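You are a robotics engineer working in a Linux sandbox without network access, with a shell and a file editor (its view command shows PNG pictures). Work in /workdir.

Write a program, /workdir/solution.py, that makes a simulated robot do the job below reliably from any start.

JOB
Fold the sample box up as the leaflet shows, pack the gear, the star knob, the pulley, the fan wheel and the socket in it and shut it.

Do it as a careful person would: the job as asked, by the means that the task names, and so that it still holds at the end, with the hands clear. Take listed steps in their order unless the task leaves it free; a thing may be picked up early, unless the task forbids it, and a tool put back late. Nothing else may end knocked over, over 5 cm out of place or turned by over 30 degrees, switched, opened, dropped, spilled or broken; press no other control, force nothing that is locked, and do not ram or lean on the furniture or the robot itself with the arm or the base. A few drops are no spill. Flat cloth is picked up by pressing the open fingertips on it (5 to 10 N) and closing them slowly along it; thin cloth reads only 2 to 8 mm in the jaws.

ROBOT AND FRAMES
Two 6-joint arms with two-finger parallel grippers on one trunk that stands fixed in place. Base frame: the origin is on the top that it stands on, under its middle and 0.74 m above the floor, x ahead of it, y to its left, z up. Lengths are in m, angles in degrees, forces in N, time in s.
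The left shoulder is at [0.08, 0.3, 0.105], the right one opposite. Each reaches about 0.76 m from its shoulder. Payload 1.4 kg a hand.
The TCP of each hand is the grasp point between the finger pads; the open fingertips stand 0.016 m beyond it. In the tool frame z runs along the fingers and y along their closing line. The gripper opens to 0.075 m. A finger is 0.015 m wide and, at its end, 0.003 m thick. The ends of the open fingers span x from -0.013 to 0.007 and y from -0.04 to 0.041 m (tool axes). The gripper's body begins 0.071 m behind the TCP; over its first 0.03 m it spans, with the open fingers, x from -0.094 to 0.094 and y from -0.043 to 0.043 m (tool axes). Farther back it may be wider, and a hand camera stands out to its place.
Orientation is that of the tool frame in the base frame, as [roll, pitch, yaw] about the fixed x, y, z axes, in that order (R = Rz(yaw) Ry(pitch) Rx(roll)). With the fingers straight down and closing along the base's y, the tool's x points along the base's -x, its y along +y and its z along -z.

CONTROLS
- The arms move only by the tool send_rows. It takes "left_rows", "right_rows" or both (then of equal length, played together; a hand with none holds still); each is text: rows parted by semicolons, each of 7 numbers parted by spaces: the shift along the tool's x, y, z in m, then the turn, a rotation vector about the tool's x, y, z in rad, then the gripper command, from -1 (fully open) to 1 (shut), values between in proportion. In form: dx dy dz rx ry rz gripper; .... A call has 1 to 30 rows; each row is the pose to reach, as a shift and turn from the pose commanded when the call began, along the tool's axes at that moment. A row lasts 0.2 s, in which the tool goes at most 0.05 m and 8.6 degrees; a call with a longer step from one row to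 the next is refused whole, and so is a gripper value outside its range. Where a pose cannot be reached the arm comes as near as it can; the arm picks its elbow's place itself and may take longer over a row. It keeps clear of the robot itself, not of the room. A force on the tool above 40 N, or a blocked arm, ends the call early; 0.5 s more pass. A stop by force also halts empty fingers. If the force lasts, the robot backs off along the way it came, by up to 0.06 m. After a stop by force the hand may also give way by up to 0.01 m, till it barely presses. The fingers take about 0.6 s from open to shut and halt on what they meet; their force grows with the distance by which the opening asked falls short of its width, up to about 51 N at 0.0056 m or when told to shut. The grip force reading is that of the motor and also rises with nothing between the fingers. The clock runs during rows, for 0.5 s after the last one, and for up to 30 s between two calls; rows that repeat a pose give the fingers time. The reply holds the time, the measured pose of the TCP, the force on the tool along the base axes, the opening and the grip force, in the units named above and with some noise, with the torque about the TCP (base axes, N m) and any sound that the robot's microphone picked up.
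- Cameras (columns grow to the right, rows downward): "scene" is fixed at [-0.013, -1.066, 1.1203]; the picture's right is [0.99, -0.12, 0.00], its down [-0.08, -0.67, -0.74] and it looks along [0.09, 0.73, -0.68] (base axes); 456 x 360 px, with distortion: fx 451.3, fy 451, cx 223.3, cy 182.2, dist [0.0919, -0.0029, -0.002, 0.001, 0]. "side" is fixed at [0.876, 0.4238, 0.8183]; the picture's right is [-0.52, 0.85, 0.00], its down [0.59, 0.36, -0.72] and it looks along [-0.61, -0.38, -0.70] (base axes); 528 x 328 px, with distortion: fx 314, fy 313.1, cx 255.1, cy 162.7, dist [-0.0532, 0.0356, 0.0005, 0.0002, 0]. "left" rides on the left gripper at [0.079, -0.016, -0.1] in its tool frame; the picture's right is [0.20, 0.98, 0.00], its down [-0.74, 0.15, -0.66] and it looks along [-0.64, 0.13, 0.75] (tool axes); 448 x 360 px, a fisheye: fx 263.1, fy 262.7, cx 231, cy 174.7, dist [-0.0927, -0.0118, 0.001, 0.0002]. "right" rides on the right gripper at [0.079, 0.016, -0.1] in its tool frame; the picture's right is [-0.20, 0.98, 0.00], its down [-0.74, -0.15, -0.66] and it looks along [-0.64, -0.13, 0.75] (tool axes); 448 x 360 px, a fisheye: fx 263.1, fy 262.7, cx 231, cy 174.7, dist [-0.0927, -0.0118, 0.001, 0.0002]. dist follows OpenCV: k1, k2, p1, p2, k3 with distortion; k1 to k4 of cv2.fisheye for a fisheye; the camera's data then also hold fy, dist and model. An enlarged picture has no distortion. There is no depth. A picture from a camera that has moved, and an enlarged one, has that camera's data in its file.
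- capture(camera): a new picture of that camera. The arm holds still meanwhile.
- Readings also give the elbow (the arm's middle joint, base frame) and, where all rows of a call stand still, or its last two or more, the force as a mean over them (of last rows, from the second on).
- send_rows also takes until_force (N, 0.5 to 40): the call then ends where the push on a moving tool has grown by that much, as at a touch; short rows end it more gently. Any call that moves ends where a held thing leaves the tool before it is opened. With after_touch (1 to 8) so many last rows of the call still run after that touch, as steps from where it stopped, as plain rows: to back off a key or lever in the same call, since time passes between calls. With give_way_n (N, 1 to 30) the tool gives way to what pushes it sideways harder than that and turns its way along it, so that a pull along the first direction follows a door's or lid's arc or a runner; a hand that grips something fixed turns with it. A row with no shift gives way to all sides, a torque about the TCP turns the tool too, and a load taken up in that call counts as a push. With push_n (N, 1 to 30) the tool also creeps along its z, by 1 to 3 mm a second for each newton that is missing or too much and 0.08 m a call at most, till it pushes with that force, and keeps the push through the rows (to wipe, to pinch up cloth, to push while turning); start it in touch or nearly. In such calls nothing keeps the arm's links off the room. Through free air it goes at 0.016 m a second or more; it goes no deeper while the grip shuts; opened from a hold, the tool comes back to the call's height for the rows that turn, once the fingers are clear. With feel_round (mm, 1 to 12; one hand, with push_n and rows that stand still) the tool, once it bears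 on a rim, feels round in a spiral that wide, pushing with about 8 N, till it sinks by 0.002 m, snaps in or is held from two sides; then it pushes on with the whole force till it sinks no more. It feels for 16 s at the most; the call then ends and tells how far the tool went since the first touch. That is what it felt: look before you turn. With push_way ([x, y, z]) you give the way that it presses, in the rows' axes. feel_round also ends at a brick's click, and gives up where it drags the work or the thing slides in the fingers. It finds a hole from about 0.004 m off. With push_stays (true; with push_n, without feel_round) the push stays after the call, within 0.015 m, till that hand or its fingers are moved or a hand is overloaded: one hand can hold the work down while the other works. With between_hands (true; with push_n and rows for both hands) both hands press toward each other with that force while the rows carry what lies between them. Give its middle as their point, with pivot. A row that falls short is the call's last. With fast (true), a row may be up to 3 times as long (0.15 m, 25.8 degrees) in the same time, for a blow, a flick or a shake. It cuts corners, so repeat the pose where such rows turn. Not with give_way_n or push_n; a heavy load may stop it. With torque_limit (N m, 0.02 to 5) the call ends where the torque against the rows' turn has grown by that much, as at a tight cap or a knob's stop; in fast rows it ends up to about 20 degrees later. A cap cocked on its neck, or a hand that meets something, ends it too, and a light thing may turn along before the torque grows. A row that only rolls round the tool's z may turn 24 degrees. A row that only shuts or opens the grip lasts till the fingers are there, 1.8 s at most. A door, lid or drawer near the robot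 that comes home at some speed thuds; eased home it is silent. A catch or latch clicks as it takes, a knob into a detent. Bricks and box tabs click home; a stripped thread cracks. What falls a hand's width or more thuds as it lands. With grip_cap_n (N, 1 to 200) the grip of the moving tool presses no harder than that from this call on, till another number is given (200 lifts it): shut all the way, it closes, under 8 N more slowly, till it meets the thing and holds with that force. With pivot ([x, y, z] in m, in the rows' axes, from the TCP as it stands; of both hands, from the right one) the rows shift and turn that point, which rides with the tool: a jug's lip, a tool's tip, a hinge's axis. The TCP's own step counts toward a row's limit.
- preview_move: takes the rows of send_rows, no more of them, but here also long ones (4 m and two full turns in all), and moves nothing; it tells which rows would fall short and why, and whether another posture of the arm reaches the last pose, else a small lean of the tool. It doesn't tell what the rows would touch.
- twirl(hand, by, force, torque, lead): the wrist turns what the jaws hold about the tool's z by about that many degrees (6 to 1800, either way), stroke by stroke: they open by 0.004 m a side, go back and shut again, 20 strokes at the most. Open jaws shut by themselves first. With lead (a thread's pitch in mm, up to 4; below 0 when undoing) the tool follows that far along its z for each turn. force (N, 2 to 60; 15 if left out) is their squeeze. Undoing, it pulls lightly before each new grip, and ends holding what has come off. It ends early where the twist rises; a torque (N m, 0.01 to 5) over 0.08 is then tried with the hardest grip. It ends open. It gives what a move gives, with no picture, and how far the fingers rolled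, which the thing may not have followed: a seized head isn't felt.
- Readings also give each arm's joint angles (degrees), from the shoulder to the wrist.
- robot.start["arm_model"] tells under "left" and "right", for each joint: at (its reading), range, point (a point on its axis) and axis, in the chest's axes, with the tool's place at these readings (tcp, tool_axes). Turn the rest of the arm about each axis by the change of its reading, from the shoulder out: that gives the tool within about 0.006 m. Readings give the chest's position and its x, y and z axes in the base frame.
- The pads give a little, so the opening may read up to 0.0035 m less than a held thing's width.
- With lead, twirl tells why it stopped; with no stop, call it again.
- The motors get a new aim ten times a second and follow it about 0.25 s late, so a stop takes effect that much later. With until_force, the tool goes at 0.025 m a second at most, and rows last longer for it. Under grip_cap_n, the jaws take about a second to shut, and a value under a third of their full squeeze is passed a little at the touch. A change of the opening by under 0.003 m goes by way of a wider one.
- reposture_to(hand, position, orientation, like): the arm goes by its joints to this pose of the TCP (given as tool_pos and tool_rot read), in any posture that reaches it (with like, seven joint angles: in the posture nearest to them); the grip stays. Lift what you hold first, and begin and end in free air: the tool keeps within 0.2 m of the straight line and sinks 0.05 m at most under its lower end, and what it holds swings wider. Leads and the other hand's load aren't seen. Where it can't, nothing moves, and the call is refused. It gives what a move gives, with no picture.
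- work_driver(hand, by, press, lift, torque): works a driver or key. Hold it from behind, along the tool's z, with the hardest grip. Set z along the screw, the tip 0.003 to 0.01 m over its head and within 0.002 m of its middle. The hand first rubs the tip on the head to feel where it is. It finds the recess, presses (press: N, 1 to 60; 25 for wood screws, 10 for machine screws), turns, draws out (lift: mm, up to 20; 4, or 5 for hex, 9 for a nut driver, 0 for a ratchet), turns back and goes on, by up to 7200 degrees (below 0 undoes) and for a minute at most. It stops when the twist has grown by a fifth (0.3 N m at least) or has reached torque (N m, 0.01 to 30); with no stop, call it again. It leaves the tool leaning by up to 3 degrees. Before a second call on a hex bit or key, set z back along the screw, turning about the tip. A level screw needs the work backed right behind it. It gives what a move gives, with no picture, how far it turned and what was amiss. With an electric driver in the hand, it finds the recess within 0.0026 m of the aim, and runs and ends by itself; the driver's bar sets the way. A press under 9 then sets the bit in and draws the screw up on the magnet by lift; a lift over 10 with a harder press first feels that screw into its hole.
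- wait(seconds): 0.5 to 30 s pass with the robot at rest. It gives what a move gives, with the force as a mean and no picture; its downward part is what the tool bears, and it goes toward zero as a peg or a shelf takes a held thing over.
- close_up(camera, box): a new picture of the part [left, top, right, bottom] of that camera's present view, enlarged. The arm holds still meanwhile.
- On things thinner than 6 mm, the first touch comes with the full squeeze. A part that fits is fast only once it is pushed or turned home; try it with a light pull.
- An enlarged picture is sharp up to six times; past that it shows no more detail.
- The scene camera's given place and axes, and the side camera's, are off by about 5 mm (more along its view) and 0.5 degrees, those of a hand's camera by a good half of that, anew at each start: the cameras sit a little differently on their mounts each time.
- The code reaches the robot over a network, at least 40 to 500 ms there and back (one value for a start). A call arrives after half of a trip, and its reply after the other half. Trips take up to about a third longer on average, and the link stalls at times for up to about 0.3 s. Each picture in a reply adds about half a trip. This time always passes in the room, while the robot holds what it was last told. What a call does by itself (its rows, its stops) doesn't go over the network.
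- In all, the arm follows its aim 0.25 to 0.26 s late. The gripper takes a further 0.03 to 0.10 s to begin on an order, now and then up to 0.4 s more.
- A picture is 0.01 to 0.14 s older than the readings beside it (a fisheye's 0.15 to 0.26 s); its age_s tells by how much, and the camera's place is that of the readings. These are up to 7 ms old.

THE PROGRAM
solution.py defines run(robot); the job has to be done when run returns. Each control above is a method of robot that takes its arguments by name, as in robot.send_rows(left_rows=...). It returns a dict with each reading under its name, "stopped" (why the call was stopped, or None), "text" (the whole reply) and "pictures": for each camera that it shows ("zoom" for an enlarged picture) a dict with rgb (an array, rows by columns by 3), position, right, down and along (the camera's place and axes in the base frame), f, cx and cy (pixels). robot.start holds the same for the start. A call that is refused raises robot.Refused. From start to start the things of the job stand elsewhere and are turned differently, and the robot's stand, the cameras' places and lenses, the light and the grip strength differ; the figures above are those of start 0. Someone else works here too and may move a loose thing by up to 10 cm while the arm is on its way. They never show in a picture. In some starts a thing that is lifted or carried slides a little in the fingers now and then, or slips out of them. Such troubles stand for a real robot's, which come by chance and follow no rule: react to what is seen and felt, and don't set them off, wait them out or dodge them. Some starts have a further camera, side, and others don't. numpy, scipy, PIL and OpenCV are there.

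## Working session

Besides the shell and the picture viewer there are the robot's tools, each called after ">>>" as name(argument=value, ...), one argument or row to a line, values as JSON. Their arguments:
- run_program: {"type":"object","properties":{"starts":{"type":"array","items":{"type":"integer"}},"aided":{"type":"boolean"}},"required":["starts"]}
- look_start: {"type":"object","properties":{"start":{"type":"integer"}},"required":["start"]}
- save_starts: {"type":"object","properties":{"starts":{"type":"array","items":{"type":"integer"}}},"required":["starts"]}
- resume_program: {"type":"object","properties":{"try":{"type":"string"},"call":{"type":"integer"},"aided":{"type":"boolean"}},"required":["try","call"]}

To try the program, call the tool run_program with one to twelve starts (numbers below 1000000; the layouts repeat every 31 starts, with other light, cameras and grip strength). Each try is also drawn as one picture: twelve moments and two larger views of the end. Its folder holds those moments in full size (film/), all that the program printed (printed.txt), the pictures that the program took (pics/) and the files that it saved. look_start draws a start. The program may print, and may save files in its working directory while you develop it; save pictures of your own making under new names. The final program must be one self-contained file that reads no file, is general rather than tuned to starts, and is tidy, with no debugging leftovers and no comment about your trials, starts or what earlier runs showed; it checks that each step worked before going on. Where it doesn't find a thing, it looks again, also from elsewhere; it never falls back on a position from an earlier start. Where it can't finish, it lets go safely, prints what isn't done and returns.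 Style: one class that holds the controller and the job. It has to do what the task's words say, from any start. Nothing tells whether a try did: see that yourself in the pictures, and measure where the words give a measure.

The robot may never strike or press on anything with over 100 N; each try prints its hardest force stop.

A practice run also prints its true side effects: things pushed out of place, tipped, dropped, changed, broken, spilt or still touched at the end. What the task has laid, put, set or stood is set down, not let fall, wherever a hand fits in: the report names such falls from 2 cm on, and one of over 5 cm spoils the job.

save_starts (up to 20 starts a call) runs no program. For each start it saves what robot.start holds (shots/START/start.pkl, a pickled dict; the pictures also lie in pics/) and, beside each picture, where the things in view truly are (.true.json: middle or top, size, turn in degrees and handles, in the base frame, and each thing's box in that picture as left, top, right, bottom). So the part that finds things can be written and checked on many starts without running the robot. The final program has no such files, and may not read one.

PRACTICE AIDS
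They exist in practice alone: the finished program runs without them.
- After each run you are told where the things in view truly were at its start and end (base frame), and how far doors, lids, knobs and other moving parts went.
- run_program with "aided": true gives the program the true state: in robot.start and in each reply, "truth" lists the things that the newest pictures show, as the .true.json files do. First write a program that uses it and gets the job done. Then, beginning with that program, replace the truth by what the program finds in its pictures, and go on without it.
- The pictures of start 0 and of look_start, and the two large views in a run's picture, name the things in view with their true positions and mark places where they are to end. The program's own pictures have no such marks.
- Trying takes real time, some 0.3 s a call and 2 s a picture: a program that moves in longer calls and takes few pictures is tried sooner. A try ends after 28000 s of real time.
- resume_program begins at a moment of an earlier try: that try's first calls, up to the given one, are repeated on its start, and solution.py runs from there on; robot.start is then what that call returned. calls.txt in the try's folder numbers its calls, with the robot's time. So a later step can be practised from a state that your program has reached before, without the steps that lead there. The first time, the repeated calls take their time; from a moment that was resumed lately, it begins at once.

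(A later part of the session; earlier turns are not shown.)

```bash
cd /workdir; cat src/d_look.py src/f_pack.py
```

```text
    # ------------------------------------------------------------ looking

    def camera(self, name):
        return self.eye(name, self.joints(name) if name in HANDS else None, self.arms, self.mounts)

    @staticmethod
    def eye(camera, q, arms, mounts):
        return mounts[camera] if q is None else forward(arms[camera], q) @ mounts[camera]

    def view_of(self, camera, picture):
        balls = [FIXED_BALLS]
        for hand in HANDS:
            arm = np.c_[self.bulk(hand)[0], RADII + 3]
            balls.append(arm if hand != camera else arm[(BALLS[:, 0] < 3) | (BALLS[:, 3] > -90)])
            for side in (1, -1):
                finger = (FINGER_BALLS[:, :3] + self.width(hand) / 2 * Y) * (1, side, 1)
                balls.append(np.c_[apply(forward(self.arms[hand], self.joints(hand)), finger), FINGER_BALLS[:, 3]])
        return make_view(picture, self.camera(camera), self.greys[camera], np.vstack(balls))

    def shoot(self, camera, points=None):
        """A new view. That of a fixed camera is enlarged around the points, if there are any."""
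        if camera in HANDS or points is None:
            return self.view_of(camera, self.call('capture', camera=camera)['pictures'][camera])
        lens = self.lenses[camera]
        size = np.array(lens['rgb'].shape[1::-1])
        uv = pixels(View(lens, self.mounts[camera], *[None] * 4), points)
        half = size / 2 * np.clip(((np.ptp(uv, axis=0) + 14) / size).max(), 1 / 6, 1)
        middle = np.clip((uv.min(0) + uv.max(0)) / 2, half, size - half)
        frame = [int(round(n)) for n in (*middle - half, *middle + half)]
        return self.view_of(camera, self.call('close_up', camera=camera, box=frame)['pictures']['zoom'])

    def corners(self):
        return np.vstack([apply(T, p.outline) for T, p in zip(placed(self.box, self.folds), PANELS.values())])

    def box_views(self, zoom=True):
        """Views of the box from the fixed cameras and from the hands that face it. An arm that presses is bent."""
        corners = self.corners()
        facing = [hand for hand in HANDS if not self.aim[hand].force.any()
                  and (unit(apply(inv(self.camera(hand)), corners))[:, 2] > 0.75).mean() > 0.12]
        return [self.shoot(camera, corners if zoom else None) for camera in self.fixed + facing]

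    def slack(self):
        """How far each fold may differ from what is believed."""
        slack = {name: 0.1 if abs(angle) < 3 or name in self.locked else 3 for name, angle in self.folds.items()}
        if self.folds['floor'] > 3:
            slack['back wall'] = 0.1
        return slack

    def best_fit(self, views, guesses):
        fits = [fit_box(views, guess, self.folds, self.slack(), (16, 10, 6, 4, 3)) for guess in guesses]
        return max(fits, key=lambda fit: fit[2])

    def survey(self):
        """Finds the flat blank and calibrates on it, then finds the table's edge, the board and the parts."""
        for attempt in range(3):
            views = [self.look_at(WORK_MIDDLE + y * Y, 400) for y in (-120, 120) if attempt]
            self.with_both(self.park)
            self.box = find_blank(views + [self.shoot(camera) for camera in self.fixed])
            shots = self.photograph_blank()
            if self.calibrate(shots):
                break
        else:
            raise Trouble('the flat box was not found')
        views = [view._replace(pose=self.eye(camera, q, self.arms, self.mounts)) for camera, q, view in shots]
        self.outward, self.edge = find_table_edge(views, self.box)
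        self.board = find_board(views)
        if self.board is None:
            raise Trouble('the board with the parts was not found')
        middle = np.r_[self.board.mean(0), BOARD_HEIGHT]
        views = [self.look_at(middle)] + [self.shoot(camera, np.c_[self.board, np.zeros(4)]) for camera in self.fixed]
        self.board = find_board(views)
        self.parts = {name: find_part(views, name, middle, 150, 2)[0] for name in SPOTS}

    def viewpoint(self, hand, target, lean, slant, roll, distance):
        """The hand's pose that shows a point past the fingers."""
        out = unit((target - FOOT[hand]) * (1, 1, 0))
        R = tool((0, 0, 0), out * lean + cross(Z, out) * slant * SIGN[hand] - Z, -out)[:3, :3] @ spin(2, np.radians(roll * SIGN[hand]))
        return pose(R, target - R @ (np.array([79, 0, -116]) + unit((-0.36, 0, 0.93)) * distance))

    def look_at(self, target, distance=320):
        """A view of a point of the base frame from the hand that gets there best."""
        options = [Option(lean / 3 + abs(roll) / 300 + np.linalg.norm(target - FOOT[hand]) / 1000, hand,
                          [Way(inv(self.box) @ self.viewpoint(hand, target, lean, 0, roll, distance), OPEN)], None)
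                   for hand, lean, roll in product(HANDS, (0, 0.25, 0.5, 0.8), (0, 45, -45, 90, -90))]
        option = self.alone(options, [self.obstacles()], {}).work
        self.let_go()
        self.clear_away(OTHER[option.hand], option)
        self.approach(option.hand, option.ways[0])
        return self.shoot(option.hand)

    def photograph_blank(self):
        """Shots (camera, its arm's joint angles, view) of the flat blank from postures that differ widely."""
        shots = []
        for hand in HANDS:
            goals = [self.viewpoint(hand, apply(self.box, (0, y, 0)), *posture) for y, *posture in product(
                (-40, 40), (0, 0.3, 0.6, 0.9), (-0.6, -0.3, 0, 0.3, 0.6), range(-100, 101, 40), (230, 270, 320))]
            q = inverse(self.arms[hand], np.array(goals))
            q = q[(self.comfort(hand, q, OPEN, self.obstacles()) > 0.5) & (np.array(goals)[:, 2, 3] > 55)]
            heights = forward(self.arms[hand], q)[:, 2, 3]
            chosen = [self.joints(hand)]
            for _ in range(8 if len(q) else 0):
                chosen.append(q[(cdist(q, chosen).min(1) - heights / 200).argmax()])
            for posture in sorted(chosen[1:], key=lambda q: q[5]):
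                if self.route(hand, posture, OPEN):
                    self.travel(hand, forward(self.arms[hand], posture), OPEN)
                    shots.append((hand, self.joints(hand), self.shoot(hand)))
            self.park(hand)
        around = np.vstack([self.corners() + 40 * heading(a) for a in (0, 90, 180, 270)])
        return shots + [(camera, None, self.shoot(camera, points)) for camera in self.fixed for points in (around, None)]

    def sightings(self, shots):
        """Where the shots show the blank and the fingers: (camera, joint angles, thing, its pose in the camera, weights)."""
        def weights(information, *least):
            spread = inv(information + np.diag(np.repeat([1e-3, 10], 3))) + np.diag(np.repeat(least, 3) ** 2)
            return np.linalg.cholesky(inv(spread)).T

        sightings = []
        for camera, q, view in shots:
            guesses = likely_poses([view], self.folds, self.box[:3, 3], 64, bearing(self.box[:, 0]) + np.arange(-9, 10, 3))
            fits = [fit_outline(view, blank_edges, guess, (16, 12, 9, 6, 4, 3, 3)) for guess in guesses[:2] + [self.box]]
            blank, information, count = max(fits, key=lambda fit: fit[2])
            if count > 35:
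                sightings.append((camera, q, 'blank', inv(view.pose) @ blank, weights(information / 4, 0.6, 0.003 if camera in HANDS else 0.015)))
        for hand in HANDS:
            views = [view for camera, _, view in shots if camera == hand]
            if views:
                light = np.max([cv2.GaussianBlur(np.float32(view.picture['rgb']).mean(-1), (0, 0), 0.6) for view in views], 0)
                view = views[0]._replace(pose=self.mounts[hand], card=-light / np.median(light))
                fingers, information, count = fit_outline(view, finger_edges, np.eye(4), (7, 5, 3, 2, 2))
                if count > 28:
                    sightings.append((hand, np.zeros(6), 'fingers', inv(view.pose) @ fingers, weights(information * 2, 0.3, 0.002)))
        return sightings

    def calibrate(self, shots):
        """Fits the arms, the cameras' mounts and the blank's pose to the shots, if they agree.

        An arm's joints have offsets, and its foot is shifted and tilted; the errors about cancel at its first posture.
        """
        sightings, cameras = self.sightings(shots), list(self.mounts)
        doubt = np.concatenate([[0.005, 0.012, 0.01, 0.06, 0.04, 0.06, 15, 8, 8, 0.006, 0.005, 0.002] * 2, [20, 20, 3]]
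                               + [np.array([5, 5, 9, 0.009, 0.009, 0.009]) * (0.4 if camera in HANDS else 1) for camera in cameras])

        def unpack(x):
            arms = {hand: Arm(SIGN[hand], NOMINAL[hand].foot @ nudge(v[6:] + FOOT_TILT), v[:6])
                    for hand, v in zip(HANDS, x[:24].reshape(2, 12))}
            mounts = {camera: self.mounts[camera] @ nudge(v) for camera, v in zip(cameras, x[27:].reshape(-1, 6))}
            return arms, self.box @ flat_pose(*x[24:27]), mounts

        def misses(scaled):
            arms, box, mounts = unpack(scaled * doubt)
            rows = [scaled] + [((forward(arms[hand], q) - forward(NOMINAL[hand], q)) @ TIP_TO_TCP)[:3, 3] / 2
                               for hand, q in self.first_postures.items()]
            for camera, q, thing, sighted, weights in sightings:
                miss = inv(self.eye(camera, q, arms, mounts) @ sighted) @ box if thing == 'blank' else inv(mounts[camera] @ sighted)
                rows.append(weights @ np.r_[miss[:3, 3], to_rotvec(miss[:3, :3])])
            return np.concatenate(rows)

        fit = least_squares(misses, np.zeros(len(doubt)), loss='soft_l1', f_scale=3, max_nfev=12)
        fit = least_squares(misses, fit.x, loss='cauchy', f_scale=2.5, max_nfev=12)
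        misfits = np.linalg.norm(fit.fun[len(doubt) + 6:].reshape(-1, 6), axis=1)
        agreeing = [sighting[0] for sighting, misfit in zip(sightings, misfits) if misfit < 7]
        self.note(f'calibration {len(shots)} {misfits} prior {np.linalg.norm(fit.x):.1f} {np.abs(fit.x).max():.1f}')
        if min(agreeing.count(hand) for hand in HANDS) < 4 or len(agreeing) < 0.7 * len(sightings) or np.abs(fit.x).max() > 7:
            return False
        self.arms, self.box, self.mounts = unpack(fit.x * doubt)
        for hand in HANDS:
            self.aim[hand] = self.aim[hand]._replace(pose=forward(self.arms[hand], inverse(NOMINAL[hand], self.commanded[hand])))
        return True

    def understand(self, views, outcomes):
        """Fits the box to the views and tells how well. Its folds are one of the outcomes, most likely the first."""
        unsure, expected = outcomes[0] if outcomes else {}, self.folds
        movers = [name for name, swings in zip(NAMES, SWINGS[:, np.isin(NAMES, list(unsure))]) if swings.any()]

        def likelihood(outcome):
            surprise = max(abs(outcome[name] - angle) for name, angle in unsure.items())
            return evidence(views, box, {**folds, **outcome}, movers) - min(6, surprise / 3)

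        for _ in range(3):
            box, folds, _ = fit_box(views, self.box, self.folds, {**self.slack(), **dict.fromkeys(unsure, 0.1)})
            self.folds = {**expected, **max(outcomes, key=likelihood)} if unsure else expected
            before = self.box
            self.box, self.folds, share = fit_box(views, box, self.folds, self.slack(), (4, 3, 3))
            if apart(before, self.box)[0] < 5:
                break
        return share

    def look(self, outcomes=()):
        """Updates the box's pose and folds from new pictures. If it is not where it was, it is searched for."""
        before = self.box, self.folds
        for attempt in range(3):
            if self.understand(self.box_views(), outcomes) > 0.5:
                return
            self.box, self.folds = before
            if attempt:
                self.with_both(self.park)
            views = self.box_views(zoom=False)
            yaws = bearing(self.box[:, 0]) + np.arange(-60, 61, 4)
            self.box = self.best_fit(views, likely_poses(views, self.folds, self.box[:3, 3], 140, yaws))[0]
        raise Trouble('the box is not seen as it should be')

    # ------------------------------------------------------------ packing

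    def support(self, point):
        """The height of what lies under a point."""
        if np.abs(apply(inv(self.box), point)[:2]).max() < 80:
            return CARD
        return BOARD_HEIGHT * (cv2.pointPolygonTest(self.board, tuple(map(float, point[:2])), True) > 0)

    def spot_part(self, name, views, middle, radius):
        """Notes where a part is, if it shows within a radius."""
        part, clear = find_part(views, name, middle, radius, max(1.5, radius / 90))
        if clear > (0.15 if name == 'gear' else 0.3):
            middle = np.r_[part.place[:2], self.support(part.place)]
            self.parts[name] = find_part(views, name, middle, 20, 1.5)[0]
            return True
        return False

    def seek_part(self, name):
        """Looks for a part where it was last seen, then on the board and all over the table, from ever more places."""
        last, board = self.parts[name].place, np.r_[self.board.mean(0), BOARD_HEIGHT]
        for middle in (last, board, self.box[:3, 3], (board + self.box[:3, 3]) / 2):
            if self.spot_part(name, [self.look_at(middle)], middle, 160):
                return
        self.with_both(self.park)
        if not self.spot_part(name, [self.shoot(camera) for camera in self.fixed], np.array([250, 150, 0]), 400):
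            raise Trouble(f'the {name} was not found')

    def packed(self, name):
        x, y, _ = apply(inv(self.box), self.parts[name].place)
        return abs(x) < 56 and -41 < y < 46

    def pack(self, name):
        """Takes a part from where it lies and sets it down at its spot in the box."""
        def lying():
            part = self.parts[name]
            return apply(inv(self.box), part.place), part.yaw - bearing(self.box[:, 0])

        def over(point, turn, lean, height, width):
            return Way(tool(point + (2.5 + 6 * sin(lean) + height) * Z, leaning(turn + 180, lean), heading(turn)), width)

        (place, yaw), spot = lying(), np.array([*SPOTS[name], CARD])
        turns = yaw + np.arange(0, 360, 90 if name == 'socket' else 20)
        scene, leans = [self.obstacles([name])], (0, 12, 24, 36)
        picks = self.rate([Option(abs(lean - 12) / 80, hand, [over(place, turn, lean, h, 66) for h in (58, 0)], (turn, lean))
                           for hand, turn, lean in product(HANDS, turns, leans)], scene)
        puts = self.rate([Option(0, hand, [over(spot, turn, lean, h, 48) for h in (58, 0)], (turn, lean))
                          for hand, turn, lean in product(HANDS, range(0, 360, 15), leans)], scene)
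        pairs = []
        for pick, put in product(picks, puts):
            swing, tilt = np.abs((np.subtract(pick.option.choice, put.option.choice) + 180) % 360 - 180)
            if pick.option.hand == put.option.hand and tilt < 15:
                pairs.append((min(pick.merit, put.merit + 0.4) + put.merit / 4 - swing / 900 - tilt / 30, pick.option, put.option))
        if not pairs:
            raise Trouble('no posture was found for the arm')
        merit, pick, put = max(pairs, key=lambda pair: pair[0])
        yield Plan(merit, pick, None, {})
        hand, (turn, lean), planned = pick.hand, pick.choice, self.parts[name].place
        if not self.spot_part(name, [self.shoot(hand)], planned, 30) or np.linalg.norm(self.parts[name].place - planned) > 15:
            self.seek_part(name)
            raise Trouble(f'the {name} has been moved')
        place, now = lying()
        turn += ((now - yaw + 90) % 180 - 90) * (name == 'socket')
        self.follow(hand, [over(place, turn, lean, height, 66) for height in (35, 6, 0)], speed=12)
        self.grip(hand, 0, CARRY_GRIP, dwell=4)
        self.note('picked', hand)
        self.load = name
        self.follow(hand, [over(place, turn, lean, 58, 0)], dwell=0)
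        self.check_load(hand)
        self.clear_away(OTHER[hand], put)
        self.approach(hand, put.ways[0]._replace(width=0))
        self.check_load(hand)
        self.follow(hand, [over(spot, *put.choice, height + 20 * abs(sin(lean - put.choice[1])), 0) for height in (8, 0.5)], speed=10)
        self.parts[name], self.load, width = Part(apply(self.box, spot), 0), None, self.width(hand) + 11
        self.note('put', hand)
        self.grip(hand, width, CARRY_GRIP)
        self.follow(hand, [over(spot, *put.choice, height, width) for height in (20, 65)])
        if not self.spot_part(name, [self.shoot(hand)], self.parts[name].place, 30):
            self.seek_part(name)

    def check_load(self, hand):
        if self.width(hand) < 20:
            raise Trouble(f'the {self.load} is not in the hand')
```

>>> run_program(
  starts=[23,30,0,108,118,6,8,10,13,16,17,19],
  aided=true,
)

```text
start 23: the program ran to its end; ended at 96 s after 43 calls; force stops 0; side effects: none; picture: runs/056_start23/film.png
truly, at the start (base frame, m): sample box middle [0.194, 0.099, 0.002], turned 73.0 degrees; gear middle [0.258, 0.496, 0.017], turned -179.0 degrees; sample box inside top [0.192, 0.1, 0.003], turned 73.0 degrees; star knob middle [0.178, 0.494, 0.017], turned -179.0 degrees; pulley middle [0.259, 0.418, 0.017], turned -179.0 degrees; fan wheel middle [0.179, 0.416, 0.017], turned -179.0 degrees; socket middle [0.261, 0.34, 0.017], turned -179.0 degrees; sample board middle [0.219, 0.423, 0.004], turned -179.0 degrees; sample box left front ear middle [0.259, -0.035, 0.002], turned to -0.0 degrees (shut 90.0, open 0.0); sample box right back ear middle [0.132, 0.233, 0.002], turned to 0.0 degrees (shut 90.0, open 0.0); sample box right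 lid wing middle [0.036, 0.252, 0.002], turned to 0.0 degrees (shut 90.0, open 0.0); sample box right side middle [0.226, 0.204, 0.002], turned to 0.0 degrees (shut 90.0, open 0.0); sample box inner wall middle [0.338, 0.055, 0.002], turned to 0.0 degrees (shut 90.0, open 0.0); sample box wall top middle [0.314, 0.062, 0.002], turned to -0.0 degrees (shut 90.0, open 0.0); sample box left side middle [0.162, -0.005, 0.002], turned to 0.0 degrees (shut 90.0, open 0.0); sample box front wall middle [0.289, 0.07, 0.002], turned to -0.0 degrees (shut 90.0, open 0.0)
truly, at the end (base frame, m): sample box middle [0.194, 0.099, 0.002], turned 73.0 degrees; gear middle [0.258, 0.496, 0.017], turned -179.0 degrees; sample box inside top [0.192, 0.1, 0.003], turned 73.0 degrees; star knob middle [0.178, 0.494, 0.017], turned -179.0 degrees; pulley middle [0.259, 0.418, 0.017], turned -179.0 degrees; fan wheel middle [0.179, 0.416, 0.017], turned -179.0 degrees; socket middle [0.261, 0.34, 0.017], turned -179.0 degrees; sample box right back ear middle [0.132, 0.233, 0.002], turned to 0.0 degrees (shut 90.0, open 0.0); sample box right side middle [0.226, 0.204, 0.002], turned to 0.0 degrees (shut 90.0, open 0.0); sample board middle [0.219, 0.423, 0.004], turned -179.0 degrees; sample box right lid wing middle [0.036, 0.252, 0.002], turned to 0.0 degrees (shut 90.0, open 0.0); sample box right front ear middle [0.323, 0.174, 0.002], turned to -0.0 degrees (shut 90.0, open 0.0); sample box back wall middle [0.099, 0.129, 0.002], turned to -0.0 degrees (shut 90.0, open 0.0); sample box lid middle [0.009, 0.156, 0.002], turned to 0.0 degrees (shut 90.0, open 0.0); sample box front wall middle [0.289, 0.07, 0.002], turned to -0.0 degrees (shut 90.0, open 0.0); sample box wall top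 middle [0.314, 0.062, 0.002], turned to -0.0 degrees (shut 90.0, open 0.0)
truly, parts that move: sample box left front ear turns from 90 (shut) to 0 (open) degrees: -0 at the start, -0 to -0 on the way, -0 at the end; sample box right back ear turns from 90 (shut) to 0 (open) degrees: 0 at the start, 0 to 0 on the way, 0 at the end; sample box right lid wing turns from 90 (shut) to 0 (open) degrees: 0 at the start, 0 to 0 on the way, 0 at the end; sample box right side turns from 90 (shut) to 0 (open) degrees: 0 at the start, 0 to 0 on the way, 0 at the end; sample box inner wall turns from 90 (shut) to 0 (open) degrees: 0 at the start, 0 to 0 on the way, 0 at the end; sample box wall top turns from 90 (shut) to 0 (open) degrees: -0 at the start, -0 to -0 on the way, -0 at the end; sample box left side turns from 90 (shut) to 0 (open) degrees: 0 at the start, 0 to 0 on the way, 0 at the end; sample box front wall turns from 90 (shut) to 0 (open) degrees: -0 at the start, -0 to -0 on the way, -0 at the end
TROUBLE the right arm was stopped: out of reach after None

start 30: the program ran to its end; ended at 873 s after 567 calls; force stops 2, the hardest at 40 N; side effects: sample box lid is still touched; picture: runs/056_start30/film.png
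truly, at the start (base frame, m): sample box middle [0.267, -0.172, 0.002], turned 92.0 degrees; gear middle [0.34, 0.168, 0.017], turned 101.0 degrees; sample box inside top [0.265, -0.172, 0.003], turned 92.0 degrees; star knob middle [0.324, 0.247, 0.017], turned 101.0 degrees; pulley middle [0.263, 0.153, 0.017], turned 101.0 degrees; fan wheel middle [0.247, 0.231, 0.017], turned 101.0 degrees; socket middle [0.187, 0.137, 0.017], turned 101.0 degrees; sample box left front ear middle [0.372, -0.277, 0.002], turned to -0.0 degrees (shut 90.0, open 0.0); sample box left side middle [0.27, -0.281, 0.002], turned to 0.0 degrees (shut 90.0, open 0.0); sample box wall top middle [0.392, -0.167, 0.002], turned to -0.0 degrees (shut 90.0, open 0.0); sample box inner wall middle [0.417, -0.167, 0.002], turned to 0.0 degrees (shut 90.0, open 0.0); sample box front wall middle [0.366, -0.168, 0.002], turned to -0.0 degrees (shut 90.0, open 0.0); sample board middle [0.261, 0.193, 0.004], turned 101.0 degrees; sample box left back ear middle [0.172, -0.284, 0.002], turned to 0.0 degrees (shut 90.0, open 0.0); sample box right front ear middle [0.365, -0.059, 0.002], turned to -0.0 degrees (shut 90.0, open 0.0); sample box back wall middle [0.167, -0.175, 0.002], turned to -0.0 degrees (shut 90.0, open 0.0)
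truly, at the end (base frame, m): sample box middle [0.43, -0.024, 0.048], turned 165.0 degrees; gear middle [0.34, 0.168, 0.017], turned 101.0 degrees; sample box inside top [0.43, -0.027, 0.048], turned 165.0 degrees; star knob middle [0.324, 0.247, 0.017], turned 101.0 degrees; pulley middle [0.263, 0.153, 0.017], turned 101.0 degrees; fan wheel middle [0.247, 0.231, 0.017], turned 101.0 degrees; socket middle [0.187, 0.137, 0.017], turned 101.0 degrees; sample box lid middle [0.384, -0.196, 0.001], turned to 0.1 degrees (shut 90.0, open 0.0); sample box right lid wing middle [0.289, -0.173, 0.009], turned to 24.8 degrees (shut 90.0, open 0.0); sample box left lid wing middle [0.469, -0.222, 0.017], turned to 67.7 degrees (shut 90.0, open 0.0); sample box back wall middle [0.409, -0.105, 0.002], turned to 37.2 degrees (shut 90.0, open 0.0); sample box right back ear middle [0.353, -0.078, 0.021], turned to 88.6 degrees (shut 90.0, open 0.0); sample box lid flap middle [0.361, -0.28, 0.01], turned to 27.2 degrees (shut 90.0, open 0.0); sample box left back ear middle [0.47, -0.11, 0.02], turned to 86.8 degrees (shut 90.0, open 0.0); sample box right side middle [0.343, -0.015, 0.066], turned to 90.1 degrees (shut 90.0, open 0.0); sample box left side middle [0.51, -0.06, 0.066], turned to 90.8 degrees (shut 90.0, open 0.0)
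truly, parts that move: sample box left front ear turns from 90 (shut) to 0 (open) degrees: -0 at the start, -20.9 to 143.2 on the way, 89.6 at the end; sample box left side turns from 90 (shut) to 0 (open) degrees: 0 at the start, 0 to 143.5 on the way, 90.8 at the end; sample box wall top turns from 90 (shut) to 0 (open) degrees: -0 at the start, -0 to 102.1 on the way, 90.6 at the end; sample box inner wall turns from 90 (shut) to 0 (open) degrees: 0 at the start, 0 to 109.6 on the way, 88.5 at the end; sample box front wall turns from 90 (shut) to 0 (open) degrees: -0 at the start, -0.1 to 91.9 on the way, 89.4 at the end; sample box left back ear turns from 90 (shut) to 0 (open) degrees: 0 at the start, -20.8 to 153.2 on the way, 86.8 at the end; sample box right front ear turns from 90 (shut) to 0 (open) degrees: -0 at the start, -21 to 141 on the way, 89.6 at the end; sample box back wall turns from 90 (shut) to 0 (open) degrees: -0 at the start, -0.2 to 90.6 on the way, 37.2 at the end
TROUBLE could not fold the left lid wing after lift the lid flap

start 0: the program ran to its end; ended at 882 s after 648 calls; force stops 0; side effects: none; picture: runs/056_start0/film.png
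truly, at the start (base frame, m): sample box middle [0.187, -0.006, 0.002], turned 45.0 degrees; gear middle [0.409, 0.382, 0.017], turned -132.0 degrees; sample box inside top [0.186, -0.004, 0.003], turned 45.0 degrees; star knob middle [0.355, 0.323, 0.017], turned -132.0 degrees; pulley middle [0.466, 0.33, 0.017], turned -132.0 degrees; fan wheel middle [0.413, 0.27, 0.017], turned -132.0 degrees; socket middle [0.524, 0.278, 0.017], turned -132.0 degrees; sample board middle [0.435, 0.304, 0.004], turned -132.0 degrees; sample box inner wall middle [0.293, -0.113, 0.002], turned to 0.0 degrees (shut 90.0, open 0.0); sample box wall top middle [0.275, -0.095, 0.002], turned to -0.0 degrees (shut 90.0, open 0.0); sample box right back ear middle [0.196, 0.141, 0.002], turned to 0.0 degrees (shut 90.0, open 0.0); sample box right side middle [0.265, 0.071, 0.002], turned to 0.0 degrees (shut 90.0, open 0.0); sample box left front ear middle [0.181, -0.155, 0.002], turned to -0.0 degrees (shut 90.0, open 0.0); sample box front wall middle [0.257, -0.076, 0.002], turned to -0.0 degrees (shut 90.0, open 0.0); sample box right lid wing middle [0.12, 0.204, 0.002], turned to 0.0 degrees (shut 90.0, open 0.0); sample box right front ear middle [0.336, -0.002, 0.002], turned to -0.0 degrees (shut 90.0, open 0.0)
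truly, at the end (base frame, m): sample box middle [0.313, -0.017, 0.002], turned 46.0 degrees; gear middle [0.409, 0.382, 0.017], turned -132.0 degrees; sample box inside top [0.312, -0.016, 0.003], turned 46.0 degrees; star knob middle [0.355, 0.323, 0.017], turned -132.0 degrees; pulley middle [0.466, 0.33, 0.017], turned -132.0 degrees; fan wheel middle [0.413, 0.27, 0.017], turned -132.0 degrees; socket middle [0.524, 0.278, 0.017], turned -132.0 degrees; sample board middle [0.435, 0.304, 0.004], turned -132.0 degrees; sample box right lid wing middle [0.24, 0.19, 0.006], turned to 0.6 degrees (shut 90.0, open 0.0); sample box left front ear middle [0.326, -0.116, 0.028], turned to 80.6 degrees (shut 90.0, open 0.0); sample box right back ear middle [0.304, 0.117, 0.024], turned to -0.3 degrees (shut 90.0, open 0.0); sample box wall top middle [0.389, -0.09, 0.04], turned to 20.6 degrees (shut 90.0, open 0.0); sample box inner wall middle [0.377, -0.078, 0.056], turned to 71.7 degrees (shut 90.0, open 0.0); sample box front wall middle [0.378, -0.079, 0.019], turned to 51.9 degrees (shut 90.0, open 0.0); sample box left side middle [0.251, -0.082, 0.024], turned to 81.0 degrees (shut 90.0, open 0.0); sample box lid flap middle [0.109, 0.178, 0.012], turned to 0.5 degrees (shut 90.0, open 0.0)
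truly, parts that move: sample box inner wall turns from 90 (shut) to 0 (open) degrees: 0 at the start, 0 to 132.3 on the way, 71.7 at the end; sample box wall top turns from 90 (shut) to 0 (open) degrees: -0 at the start, -4.9 to 102 on the way, 20.6 at the end; sample box right back ear turns from 90 (shut) to 0 (open) degrees: 0 at the start, -12.6 to 0.2 on the way, -0.3 at the end; sample box right side turns from 90 (shut) to 0 (open) degrees: 0 at the start, 0 to 140.5 on the way, 79.3 at the end; sample box left front ear turns from 90 (shut) to 0 (open) degrees: -0 at the start, -15.9 to 141.6 on the way, 80.6 at the end; sample box front wall turns from 90 (shut) to 0 (open) degrees: -0 at the start, -0.1 to 92.8 on the way, 51.9 at the end; sample box right lid wing turns from 90 (shut) to 0 (open) degrees: 0 at the start, 0 to 0.8 on the way, 0.6 at the end; sample box right front ear turns from 90 (shut) to 0 (open) degrees: -0 at the start, -12.6 to 119.9 on the way, 79.1 at the end
TROUBLE could not roll the inner wall home after raise the front wall

start 108: the program ran to its end; ended at 842 s after 610 calls; force stops 0; side effects: none; picture: runs/056_start108/film.png
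truly, at the start (base frame, m): sample box middle [0.225, 0.061, 0.002], turned 37.0 degrees; gear middle [0.558, 0.211, 0.017], turned 61.0 degrees; sample box inside top [0.224, 0.063, 0.003], turned 37.0 degrees; star knob middle [0.597, 0.281, 0.017], turned 61.0 degrees; pulley middle [0.49, 0.249, 0.017], turned 61.0 degrees; fan wheel middle [0.529, 0.319, 0.017], turned 61.0 degrees; socket middle [0.422, 0.288, 0.017], turned 61.0 degrees; sample board middle [0.515, 0.281, 0.004], turned 61.0 degrees; sample box right back ear middle [0.252, 0.206, 0.002], turned to 0.0 degrees (shut 90.0, open 0.0); sample box right side middle [0.312, 0.127, 0.002], turned to 0.0 degrees (shut 90.0, open 0.0); sample box right lid wing middle [0.185, 0.277, 0.002], turned to 0.0 degrees (shut 90.0, open 0.0); sample box right front ear middle [0.373, 0.046, 0.002], turned to -0.0 degrees (shut 90.0, open 0.0); sample box inner wall middle [0.316, -0.059, 0.002], turned to 0.0 degrees (shut 90.0, open 0.0); sample box wall top middle [0.301, -0.038, 0.002], turned to -0.0 degrees (shut 90.0, open 0.0); sample box back wall middle [0.165, 0.14, 0.002], turned to -0.0 degrees (shut 90.0, open 0.0); sample box left front ear middle [0.2, -0.086, 0.002], turned to -0.0 degrees (shut 90.0, open 0.0)
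truly, at the end (base frame, m): sample box middle [0.313, -0.02, 0.002], turned 0.0 degrees; gear middle [0.27, 0.016, 0.012], turned 55.0 degrees; sample box inside top [0.313, -0.018, 0.003], turned 0.0 degrees; star knob middle [0.362, 0.013, 0.012], turned 68.0 degrees; pulley middle [0.266, -0.047, 0.012], turned 27.0 degrees; fan wheel middle [0.36, -0.049, 0.012], turned 51.0 degrees; socket middle [0.318, -0.016, 0.012], turned 103.0 degrees; sample board middle [0.515, 0.281, 0.004], turned 61.0 degrees; sample box wall top middle [0.313, -0.093, 0.047], turned to 90.2 degrees (shut 90.0, open 0.0); sample box front wall middle [0.313, -0.096, 0.024], turned to 89.3 degrees (shut 90.0, open 0.0); sample box right front ear middle [0.371, -0.093, 0.024], turned to 89.6 degrees (shut 90.0, open 0.0); sample box inner wall middle [0.313, -0.089, 0.024], turned to 88.9 degrees (shut 90.0, open 0.0); sample box lid flap middle [0.313, -0.085, 0.026], turned to 86.0 degrees (shut 90.0, open 0.0); sample box left front ear middle [0.255, -0.093, 0.024], turned to 89.6 degrees (shut 90.0, open 0.0); sample box back wall middle [0.313, 0.058, 0.024], turned to 87.2 degrees (shut 90.0, open 0.0); sample box right back ear middle [0.375, 0.054, 0.024], turned to 89.4 degrees (shut 90.0, open 0.0)
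truly, parts that move: sample box right back ear turns from 90 (shut) to 0 (open) degrees: 0 at the start, -8.6 to 156.4 on the way, 89.4 at the end; sample box right side turns from 90 (shut) to 0 (open) degrees: 0 at the start, 0 to 138.6 on the way, 89.5 at the end; sample box right lid wing turns from 90 (shut) to 0 (open) degrees: 0 at the start, 0 to 158.8 on the way, 91.6 at the end; sample box right front ear turns from 90 (shut) to 0 (open) degrees: -0 at the start, -8.6 to 146.2 on the way, 89.6 at the end; sample box inner wall turns from 90 (shut) to 0 (open) degrees: 0 at the start, 0 to 107.9 on the way, 88.9 at the end; sample box wall top turns from 90 (shut) to 0 (open) degrees: -0 at the start, -0 to 100.5 on the way, 90.2 at the end; sample box back wall turns from 90 (shut) to 0 (open) degrees: -0 at the start, -0.5 to 90.6 on the way, 87.2 at the end; sample box left front ear turns from 90 (shut) to 0 (open) degrees: -0 at the start, -4.8 to 135.6 on the way, 89.6 at the end
DONE after shut the lid

start 118: the program ran to its end; ended at 898 s after 602 calls; force stops 0; side effects: none; picture: runs/056_start118/film.png
truly, at the start (base frame, m): sample box middle [0.265, 0.107, 0.002], turned 40.0 degrees; gear middle [0.478, 0.186, 0.017], turned 40.0 degrees; sample box inside top [0.264, 0.108, 0.003], turned 40.0 degrees; star knob middle [0.539, 0.238, 0.017], turned 40.0 degrees; pulley middle [0.428, 0.246, 0.017], turned 40.0 degrees; fan wheel middle [0.489, 0.297, 0.017], turned 40.0 degrees; socket middle [0.377, 0.305, 0.017], turned 40.0 degrees; sample board middle [0.462, 0.267, 0.004], turned 40.0 degrees; sample box right back ear middle [0.285, 0.253, 0.002], turned to 0.0 degrees (shut 90.0, open 0.0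); sample box right side middle [0.349, 0.177, 0.002], turned to 0.0 degrees (shut 90.0, open 0.0); sample box right lid wing middle [0.215, 0.321, 0.002], turned to 0.0 degrees (shut 90.0, open 0.0); sample box right front ear middle [0.414, 0.099, 0.002], turned to -0.0 degrees (shut 90.0, open 0.0); sample box back wall middle [0.201, 0.183, 0.002], turned to -0.0 degrees (shut 90.0, open 0.0); sample box lid middle [0.141, 0.255, 0.002], turned to 0.0 degrees (shut 90.0, open 0.0); sample box front wall middle [0.329, 0.031, 0.002], turned to -0.0 degrees (shut 90.0, open 0.0); sample box wall top middle [0.346, 0.011, 0.002], turned to -0.0 degrees (shut 90.0, open 0.0)
truly, at the end (base frame, m): sample box middle [0.312, -0.042, 0.002], turned 0.0 degrees; gear middle [0.27, -0.006, 0.012], turned 94.0 degrees; sample box inside top [0.312, -0.04, 0.003], turned 0.0 degrees; star knob middle [0.359, -0.005, 0.012], turned 44.0 degrees; pulley middle [0.267, -0.07, 0.012], turned 88.0 degrees; fan wheel middle [0.362, -0.07, 0.012], turned 32.0 degrees; socket middle [0.316, -0.015, 0.012], turned 0.0 degrees; sample board middle [0.462, 0.267, 0.004], turned 40.0 degrees; sample box wall top middle [0.313, -0.115, 0.047], turned to 90.3 degrees (shut 90.0, open 0.0); sample box front wall middle [0.313, -0.118, 0.024], turned to 89.3 degrees (shut 90.0, open 0.0); sample box right front ear middle [0.371, -0.114, 0.024], turned to 89.6 degrees (shut 90.0, open 0.0); sample box inner wall middle [0.313, -0.111, 0.024], turned to 88.8 degrees (shut 90.0, open 0.0); sample box lid flap middle [0.313, -0.107, 0.027], turned to 86.1 degrees (shut 90.0, open 0.0); sample box left front ear middle [0.255, -0.115, 0.024], turned to 89.6 degrees (shut 90.0, open 0.0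); sample box lid middle [0.312, -0.034, 0.046], turned to 93.4 degrees (shut 90.0, open 0.0); sample box right side middle [0.399, -0.041, 0.024], turned to 89.3 degrees (shut 90.0, open 0.0)
truly, parts that move: sample box right back ear turns from 90 (shut) to 0 (open) degrees: 0 at the start, -3 to 155.6 on the way, 89.3 at the end; sample box right side turns from 90 (shut) to 0 (open) degrees: 0 at the start, 0 to 135.9 on the way, 89.3 at the end; sample box right lid wing turns from 90 (shut) to 0 (open) degrees: 0 at the start, 0 to 165.7 on the way, 89.4 at the end; sample box right front ear turns from 90 (shut) to 0 (open) degrees: -0 at the start, -3 to 144.2 on the way, 89.6 at the end; sample box back wall turns from 90 (shut) to 0 (open) degrees: -0 at the start, -0.3 to 90.6 on the way, 87.2 at the end; sample box lid turns from 90 (shut) to 0 (open) degrees: 0 at the start, -2 to 93.4 on the way, 93.4 at the end; sample box front wall turns from 90 (shut) to 0 (open) degrees: -0 at the start, -0 to 92.2 on the way, 89.3 at the end; sample box wall top turns from 90 (shut) to 0 (open) degrees: -0 at the start, -0 to 101.3 on the way, 90.3 at the end
DONE after shut the lid

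start 6: the program ran to its end; ended at 1025 s after 626 calls; force stops 0; side effects: none; picture: runs/056_start6/film.png
truly, at the start (base frame, m): sample box middle [0.257, 0.06, 0.002], turned 75.0 degrees; gear middle [0.517, 0.348, 0.017], turned -143.0 degrees; sample box inside top [0.255, 0.06, 0.003], turned 75.0 degrees; star knob middle [0.453, 0.3, 0.017], turned -143.0 degrees; pulley middle [0.564, 0.286, 0.017], turned -143.0 degrees; fan wheel middle [0.5, 0.238, 0.017], turned -143.0 degrees; socket middle [0.611, 0.224, 0.017], turned -143.0 degrees; sample board middle [0.528, 0.267, 0.004], turned -143.0 degrees; sample box right front ear middle [0.383, 0.139, 0.002], turned to -0.0 degrees (shut 90.0, open 0.0); sample box right side middle [0.285, 0.165, 0.002], turned to 0.0 degrees (shut 90.0, open 0.0); sample box right back ear middle [0.189, 0.19, 0.002], turned to 0.0 degrees (shut 90.0, open 0.0); sample box left front ear middle [0.328, -0.071, 0.002], turned to -0.0 degrees (shut 90.0, open 0.0); sample box front wall middle [0.353, 0.035, 0.002], turned to -0.0 degrees (shut 90.0, open 0.0); sample box wall top middle [0.378, 0.028, 0.002], turned to 0.0 degrees (shut 90.0, open 0.0); sample box inner wall middle [0.403, 0.022, 0.002], turned to 0.0 degrees (shut 90.0, open 0.0); sample box left side middle [0.229, -0.046, 0.002], turned to 0.0 degrees (shut 90.0, open 0.0)
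truly, at the end (base frame, m): sample box middle [0.309, -0.022, 0.002], turned 0.0 degrees; gear middle [0.265, 0.01, 0.012], turned -147.0 degrees; sample box inside top [0.309, -0.02, 0.003], turned 0.0 degrees; star knob middle [0.357, 0.009, 0.012], turned -147.0 degrees; pulley middle [0.261, -0.054, 0.012], turned 171.0 degrees; fan wheel middle [0.358, -0.055, 0.012], turned -148.0 degrees; socket middle [0.316, -0.022, 0.012], turned -102.0 degrees; sample board middle [0.528, 0.267, 0.004], turned -143.0 degrees; sample box wall top middle [0.309, -0.095, 0.047], turned to 90.9 degrees (shut 90.0, open 0.0); sample box front wall middle [0.309, -0.099, 0.024], turned to 89.3 degrees (shut 90.0, open 0.0); sample box right front ear middle [0.367, -0.095, 0.024], turned to 89.6 degrees (shut 90.0, open 0.0); sample box inner wall middle [0.309, -0.091, 0.024], turned to 88.2 degrees (shut 90.0, open 0.0); sample box lid flap middle [0.309, -0.087, 0.027], turned to 86.1 degrees (shut 90.0, open 0.0); sample box left front ear middle [0.251, -0.095, 0.024], turned to 89.6 degrees (shut 90.0, open 0.0); sample box back wall middle [0.309, 0.056, 0.024], turned to 87.2 degrees (shut 90.0, open 0.0); sample box right back ear middle [0.37, 0.052, 0.024], turned to 89.4 degrees (shut 90.0, open 0.0)
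truly, parts that move: sample box right front ear turns from 90 (shut) to 0 (open) degrees: -0 at the start, -18.3 to 143.9 on the way, 89.6 at the end; sample box right side turns from 90 (shut) to 0 (open) degrees: 0 at the start, 0 to 142.5 on the way, 89.8 at the end; sample box right back ear turns from 90 (shut) to 0 (open) degrees: 0 at the start, -18.2 to 155.1 on the way, 89.4 at the end; sample box left front ear turns from 90 (shut) to 0 (open) degrees: -0 at the start, -13.4 to 139.4 on the way, 89.6 at the end; sample box front wall turns from 90 (shut) to 0 (open) degrees: -0 at the start, -0 to 91.8 on the way, 89.3 at the end; sample box wall top turns from 90 (shut) to 0 (open) degrees: 0 at the start, 0 to 99.7 on the way, 90.9 at the end; sample box inner wall turns from 90 (shut) to 0 (open) degrees: 0 at the start, 0 to 106.8 on the way, 88.2 at the end; sample box left side turns from 90 (shut) to 0 (open) degrees: 0 at the start, 0 to 140.9 on the way, 89.6 at the end
DONE after shut the lid

start 8: the program ran to its end; ended at 844 s after 603 calls; force stops 0; side effects: none; picture: runs/056_start8/film.png
truly, at the start (base frame, m): sample box middle [0.253, 0.089, 0.002], turned 38.0 degrees; gear middle [0.448, 0.423, 0.017], turned -145.0 degrees; sample box inside top [0.252, 0.09, 0.003], turned 38.0 degrees; star knob middle [0.382, 0.378, 0.017], turned -145.0 degrees; pulley middle [0.492, 0.359, 0.017], turned -145.0 degrees; fan wheel middle [0.427, 0.313, 0.017], turned -145.0 degrees; socket middle [0.537, 0.294, 0.017], turned -145.0 degrees; sample board middle [0.456, 0.341, 0.004], turned -145.0 degrees; sample box right back ear middle [0.278, 0.234, 0.002], turned to 0.0 degrees (shut 90.0, open 0.0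); sample box right side middle [0.339, 0.156, 0.002], turned to 0.0 degrees (shut 90.0, open 0.0); sample box right lid wing middle [0.21, 0.304, 0.002], turned to 0.0 degrees (shut 90.0, open 0.0); sample box right front ear middle [0.401, 0.076, 0.002], turned to -0.0 degrees (shut 90.0, open 0.0); sample box back wall middle [0.192, 0.167, 0.002], turned to -0.0 degrees (shut 90.0, open 0.0); sample box lid middle [0.134, 0.241, 0.002], turned to 0.0 degrees (shut 90.0, open 0.0); sample box inner wall middle [0.346, -0.03, 0.002], turned to 0.0 degrees (shut 90.0, open 0.0); sample box left front ear middle [0.23, -0.058, 0.002], turned to -0.0 degrees (shut 90.0, open 0.0)
truly, at the end (base frame, m): sample box middle [0.312, -0.019, 0.002], turned 1.0 degrees; gear middle [0.268, 0.013, 0.012], turned -147.0 degrees; sample box inside top [0.312, -0.017, 0.003], turned 1.0 degrees; star knob middle [0.361, 0.014, 0.012], turned -154.0 degrees; pulley middle [0.269, -0.049, 0.012], turned -148.0 degrees; fan wheel middle [0.363, -0.049, 0.012], turned -138.0 degrees; socket middle [0.317, -0.016, 0.012], turned -163.0 degrees; sample board middle [0.456, 0.341, 0.004], turned -145.0 degrees; sample box wall top middle [0.313, -0.093, 0.047], turned to 89.8 degrees (shut 90.0, open 0.0); sample box front wall middle [0.313, -0.096, 0.024], turned to 89.3 degrees (shut 90.0, open 0.0); sample box inner wall middle [0.313, -0.089, 0.024], turned to 89.3 degrees (shut 90.0, open 0.0); sample box right front ear middle [0.371, -0.092, 0.024], turned to 89.6 degrees (shut 90.0, open 0.0); sample box lid flap middle [0.313, -0.084, 0.027], turned to 86.1 degrees (shut 90.0, open 0.0); sample box left front ear middle [0.255, -0.093, 0.024], turned to 89.6 degrees (shut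 90.0, open 0.0); sample box back wall middle [0.311, 0.059, 0.024], turned to 87.2 degrees (shut 90.0, open 0.0); sample box right back ear middle [0.373, 0.055, 0.024], turned to 89.4 degrees (shut 90.0, open 0.0)
truly, parts that move: sample box right back ear turns from 90 (shut) to 0 (open) degrees: 0 at the start, -6.2 to 155.7 on the way, 89.4 at the end; sample box right side turns from 90 (shut) to 0 (open) degrees: 0 at the start, 0 to 137.4 on the way, 89.2 at the end; sample box right lid wing turns from 90 (shut) to 0 (open) degrees: 0 at the start, 0 to 156.5 on the way, 88.4 at the end; sample box right front ear turns from 90 (shut) to 0 (open) degrees: -0 at the start, -6.2 to 144.5 on the way, 89.6 at the end; sample box back wall turns from 90 (shut) to 0 (open) degrees: -0 at the start, -0.2 to 90.7 on the way, 87.2 at the end; sample box lid turns from 90 (shut) to 0 (open) degrees: 0 at the start, -0.4 to 93.5 on the way, 93.5 at the end; sample box inner wall turns from 90 (shut) to 0 (open) degrees: 0 at the start, 0 to 111.2 on the way, 89.3 at the end; sample box left front ear turns from 90 (shut) to 0 (open) degrees: -0 at the start, -17.9 to 138.2 on the way, 89.6 at the end
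DONE after shut the lid

start 10: the program ran to its end; ended at 922 s after 628 calls; force stops 0; side effects: none; picture: runs/056_start10/film.png
truly, at the start (base frame, m): sample box middle [0.25, 0.068, 0.002], turned 23.0 degrees; gear middle [0.368, 0.469, 0.017], turned -129.0 degrees; sample box inside top [0.25, 0.07, 0.003], turned 23.0 degrees; star knob middle [0.317, 0.407, 0.017], turned -129.0 degrees; pulley middle [0.428, 0.42, 0.017], turned -129.0 degrees; fan wheel middle [0.377, 0.358, 0.017], turned -129.0 degrees; socket middle [0.488, 0.371, 0.017], turned -129.0 degrees; sample board middle [0.398, 0.393, 0.004], turned -129.0 degrees; sample box right back ear middle [0.313, 0.202, 0.002], turned to 0.0 degrees (shut 90.0, open 0.0); sample box right lid wing middle [0.266, 0.288, 0.002], turned to 0.0 degrees (shut 90.0, open 0.0); sample box right side middle [0.351, 0.111, 0.002], turned to 0.0 degrees (shut 90.0, open 0.0); sample box lid middle [0.176, 0.247, 0.002], turned to 0.0 degrees (shut 90.0, open 0.0); sample box back wall middle [0.212, 0.16, 0.002], turned to -0.0 degrees (shut 90.0, open 0.0); sample box inner wall middle [0.309, -0.07, 0.002], turned to 0.0 degrees (shut 90.0, open 0.0); sample box lid flap middle [0.141, 0.329, 0.002], turned to 0.0 degrees (shut 90.0, open 0.0); sample box wall top middle [0.299, -0.047, 0.002], turned to -0.0 degrees (shut 90.0, open 0.0)
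truly, at the end (base frame, m): sample box middle [0.312, -0.018, 0.002], turned 0.0 degrees; gear middle [0.267, 0.018, 0.012], turned -123.0 degrees; sample box inside top [0.312, -0.016, 0.003], turned 0.0 degrees; star knob middle [0.359, 0.016, 0.012], turned -139.0 degrees; pulley middle [0.267, -0.046, 0.012], turned -137.0 degrees; fan wheel middle [0.36, -0.045, 0.012], turned -125.0 degrees; socket middle [0.312, -0.01, 0.012], turned -151.0 degrees; sample board middle [0.398, 0.393, 0.004], turned -129.0 degrees; sample box wall top middle [0.313, -0.092, 0.047], turned to 90.6 degrees (shut 90.0, open 0.0); sample box front wall middle [0.313, -0.095, 0.024], turned to 89.3 degrees (shut 90.0, open 0.0); sample box right front ear middle [0.371, -0.091, 0.024], turned to 89.6 degrees (shut 90.0, open 0.0); sample box inner wall middle [0.313, -0.088, 0.024], turned to 88.5 degrees (shut 90.0, open 0.0); sample box lid flap middle [0.313, -0.083, 0.026], turned to 85.8 degrees (shut 90.0, open 0.0); sample box left front ear middle [0.255, -0.092, 0.024], turned to 89.6 degrees (shut 90.0, open 0.0); sample box back wall middle [0.312, 0.06, 0.024], turned to 87.3 degrees (shut 90.0, open 0.0); sample box right back ear middle [0.373, 0.056, 0.024], turned to 89.4 degrees (shut 90.0, open 0.0)
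truly, parts that move: sample box right back ear turns from 90 (shut) to 0 (open) degrees: 0 at the start, -10.4 to 156.9 on the way, 89.4 at the end; sample box right lid wing turns from 90 (shut) to 0 (open) degrees: 0 at the start, 0 to 158.4 on the way, 91.2 at the end; sample box right side turns from 90 (shut) to 0 (open) degrees: 0 at the start, 0 to 139.4 on the way, 89.2 at the end; sample box lid turns from 90 (shut) to 0 (open) degrees: 0 at the start, -0.2 to 93.8 on the way, 93.8 at the end; sample box back wall turns from 90 (shut) to 0 (open) degrees: -0 at the start, -0.4 to 90.6 on the way, 87.3 at the end; sample box inner wall turns from 90 (shut) to 0 (open) degrees: 0 at the start, 0 to 107.6 on the way, 88.5 at the end; sample box lid flap turns from 90 (shut) to 0 (open) degrees: 0 at the start, 0 to 96.3 on the way, 85.8 at the end; sample box wall top turns from 90 (shut) to 0 (open) degrees: -0 at the start, -0 to 100.4 on the way, 90.6 at the end
DONE after shut the lid

start 13: the program ran to its end; ended at 817 s after 565 calls; force stops 0; side effects: none; picture: runs/056_start13/film.png
truly, at the start (base frame, m): sample box middle [0.231, 0.062, 0.002], turned 43.0 degrees; gear middle [0.478, 0.371, 0.017], turned -117.0 degrees; sample box inside top [0.23, 0.064, 0.003], turned 43.0 degrees; star knob middle [0.442, 0.299, 0.017], turned -117.0 degrees; pulley middle [0.548, 0.335, 0.017], turned -117.0 degrees; fan wheel middle [0.511, 0.264, 0.017], turned -117.0 degrees; socket middle [0.617, 0.299, 0.017], turned -117.0 degrees; sample board middle [0.524, 0.302, 0.004], turned -117.0 degrees; sample box right back ear middle [0.243, 0.209, 0.002], turned to 0.0 degrees (shut 90.0, open 0.0); sample box right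 side middle [0.311, 0.137, 0.002], turned to 0.0 degrees (shut 90.0, open 0.0); sample box right lid wing middle [0.169, 0.273, 0.002], turned to 0.0 degrees (shut 90.0, open 0.0); sample box right front ear middle [0.381, 0.063, 0.002], turned to -0.0 degrees (shut 90.0, open 0.0); sample box inner wall middle [0.335, -0.047, 0.002], turned to 0.0 degrees (shut 90.0, open 0.0); sample box left front ear middle [0.222, -0.086, 0.002], turned to -0.0 degrees (shut 90.0, open 0.0); sample box wall top middle [0.317, -0.029, 0.002], turned to -0.0 degrees (shut 90.0, open 0.0); sample box back wall middle [0.163, 0.135, 0.002], turned to -0.0 degrees (shut 90.0, open 0.0)
truly, at the end (base frame, m): sample box middle [0.259, -0.036, 0.002], turned 36.0 degrees; gear middle [0.478, 0.371, 0.017], turned -117.0 degrees; sample box inside top [0.258, -0.034, 0.003], turned 36.0 degrees; star knob middle [0.442, 0.299, 0.017], turned -117.0 degrees; pulley middle [0.548, 0.335, 0.017], turned -117.0 degrees; fan wheel middle [0.511, 0.264, 0.017], turned -117.0 degrees; socket middle [0.617, 0.299, 0.017], turned -117.0 degrees; sample box right front ear middle [0.391, -0.066, 0.024], turned to 1.3 degrees (shut 90.0, open 0.0); sample box right side middle [0.332, 0.016, 0.024], turned to 83.1 degrees (shut 90.0, open 0.0); sample box front wall middle [0.317, -0.116, 0.002], turned to 0.1 degrees (shut 90.0, open 0.0); sample box wall top middle [0.333, -0.137, 0.002], turned to -0.0 degrees (shut 90.0, open 0.0); sample box inner wall middle [0.347, -0.158, 0.002], turned to -0.0 degrees (shut 90.0, open 0.0); sample box right back ear middle [0.274, 0.097, 0.024], turned to -0.7 degrees (shut 90.0, open 0.0); sample box left front ear middle [0.245, -0.171, 0.024],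 turned to -4.2 degrees (shut 90.0, open 0.0); sample box left side middle [0.187, -0.088, 0.024], turned to 84.0 degrees (shut 90.0, open 0.0); sample box back wall middle [0.201, 0.045, 0.002], turned to -0.0 degrees (shut 90.0, open 0.0)
truly, parts that move: sample box right back ear turns from 90 (shut) to 0 (open) degrees: 0 at the start, -10.8 to 0.1 on the way, -0.7 at the end; sample box right side turns from 90 (shut) to 0 (open) degrees: 0 at the start, 0 to 139.6 on the way, 83.1 at the end; sample box right lid wing turns from 90 (shut) to 0 (open) degrees: 0 at the start, 0 to 0.2 on the way, 0.2 at the end; sample box right front ear turns from 90 (shut) to 0 (open) degrees: -0 at the start, -10.9 to 1.9 on the way, 1.3 at the end; sample box inner wall turns from 90 (shut) to 0 (open) degrees: 0 at the start, 0 to 0 on the way, -0 at the end; sample box left front ear turns from 90 (shut) to 0 (open) degrees: -0 at the start, -16.2 to -0 on the way, -4.2 at the end; sample box wall top turns from 90 (shut) to 0 (open) degrees: -0 at the start, -0 to -0 on the way, -0 at the end; sample box back wall turns from 90 (shut) to 0 (open) degrees: -0 at the start, -0.3 to 0.2 on the way, -0 at the end
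TROUBLE could not fold the right front ear after fold the left side

start 16: the program ran to its end; ended at 951 s after 699 calls; force stops 4, the hardest at 40 N; side effects: none; picture: runs/056_start16/film.png
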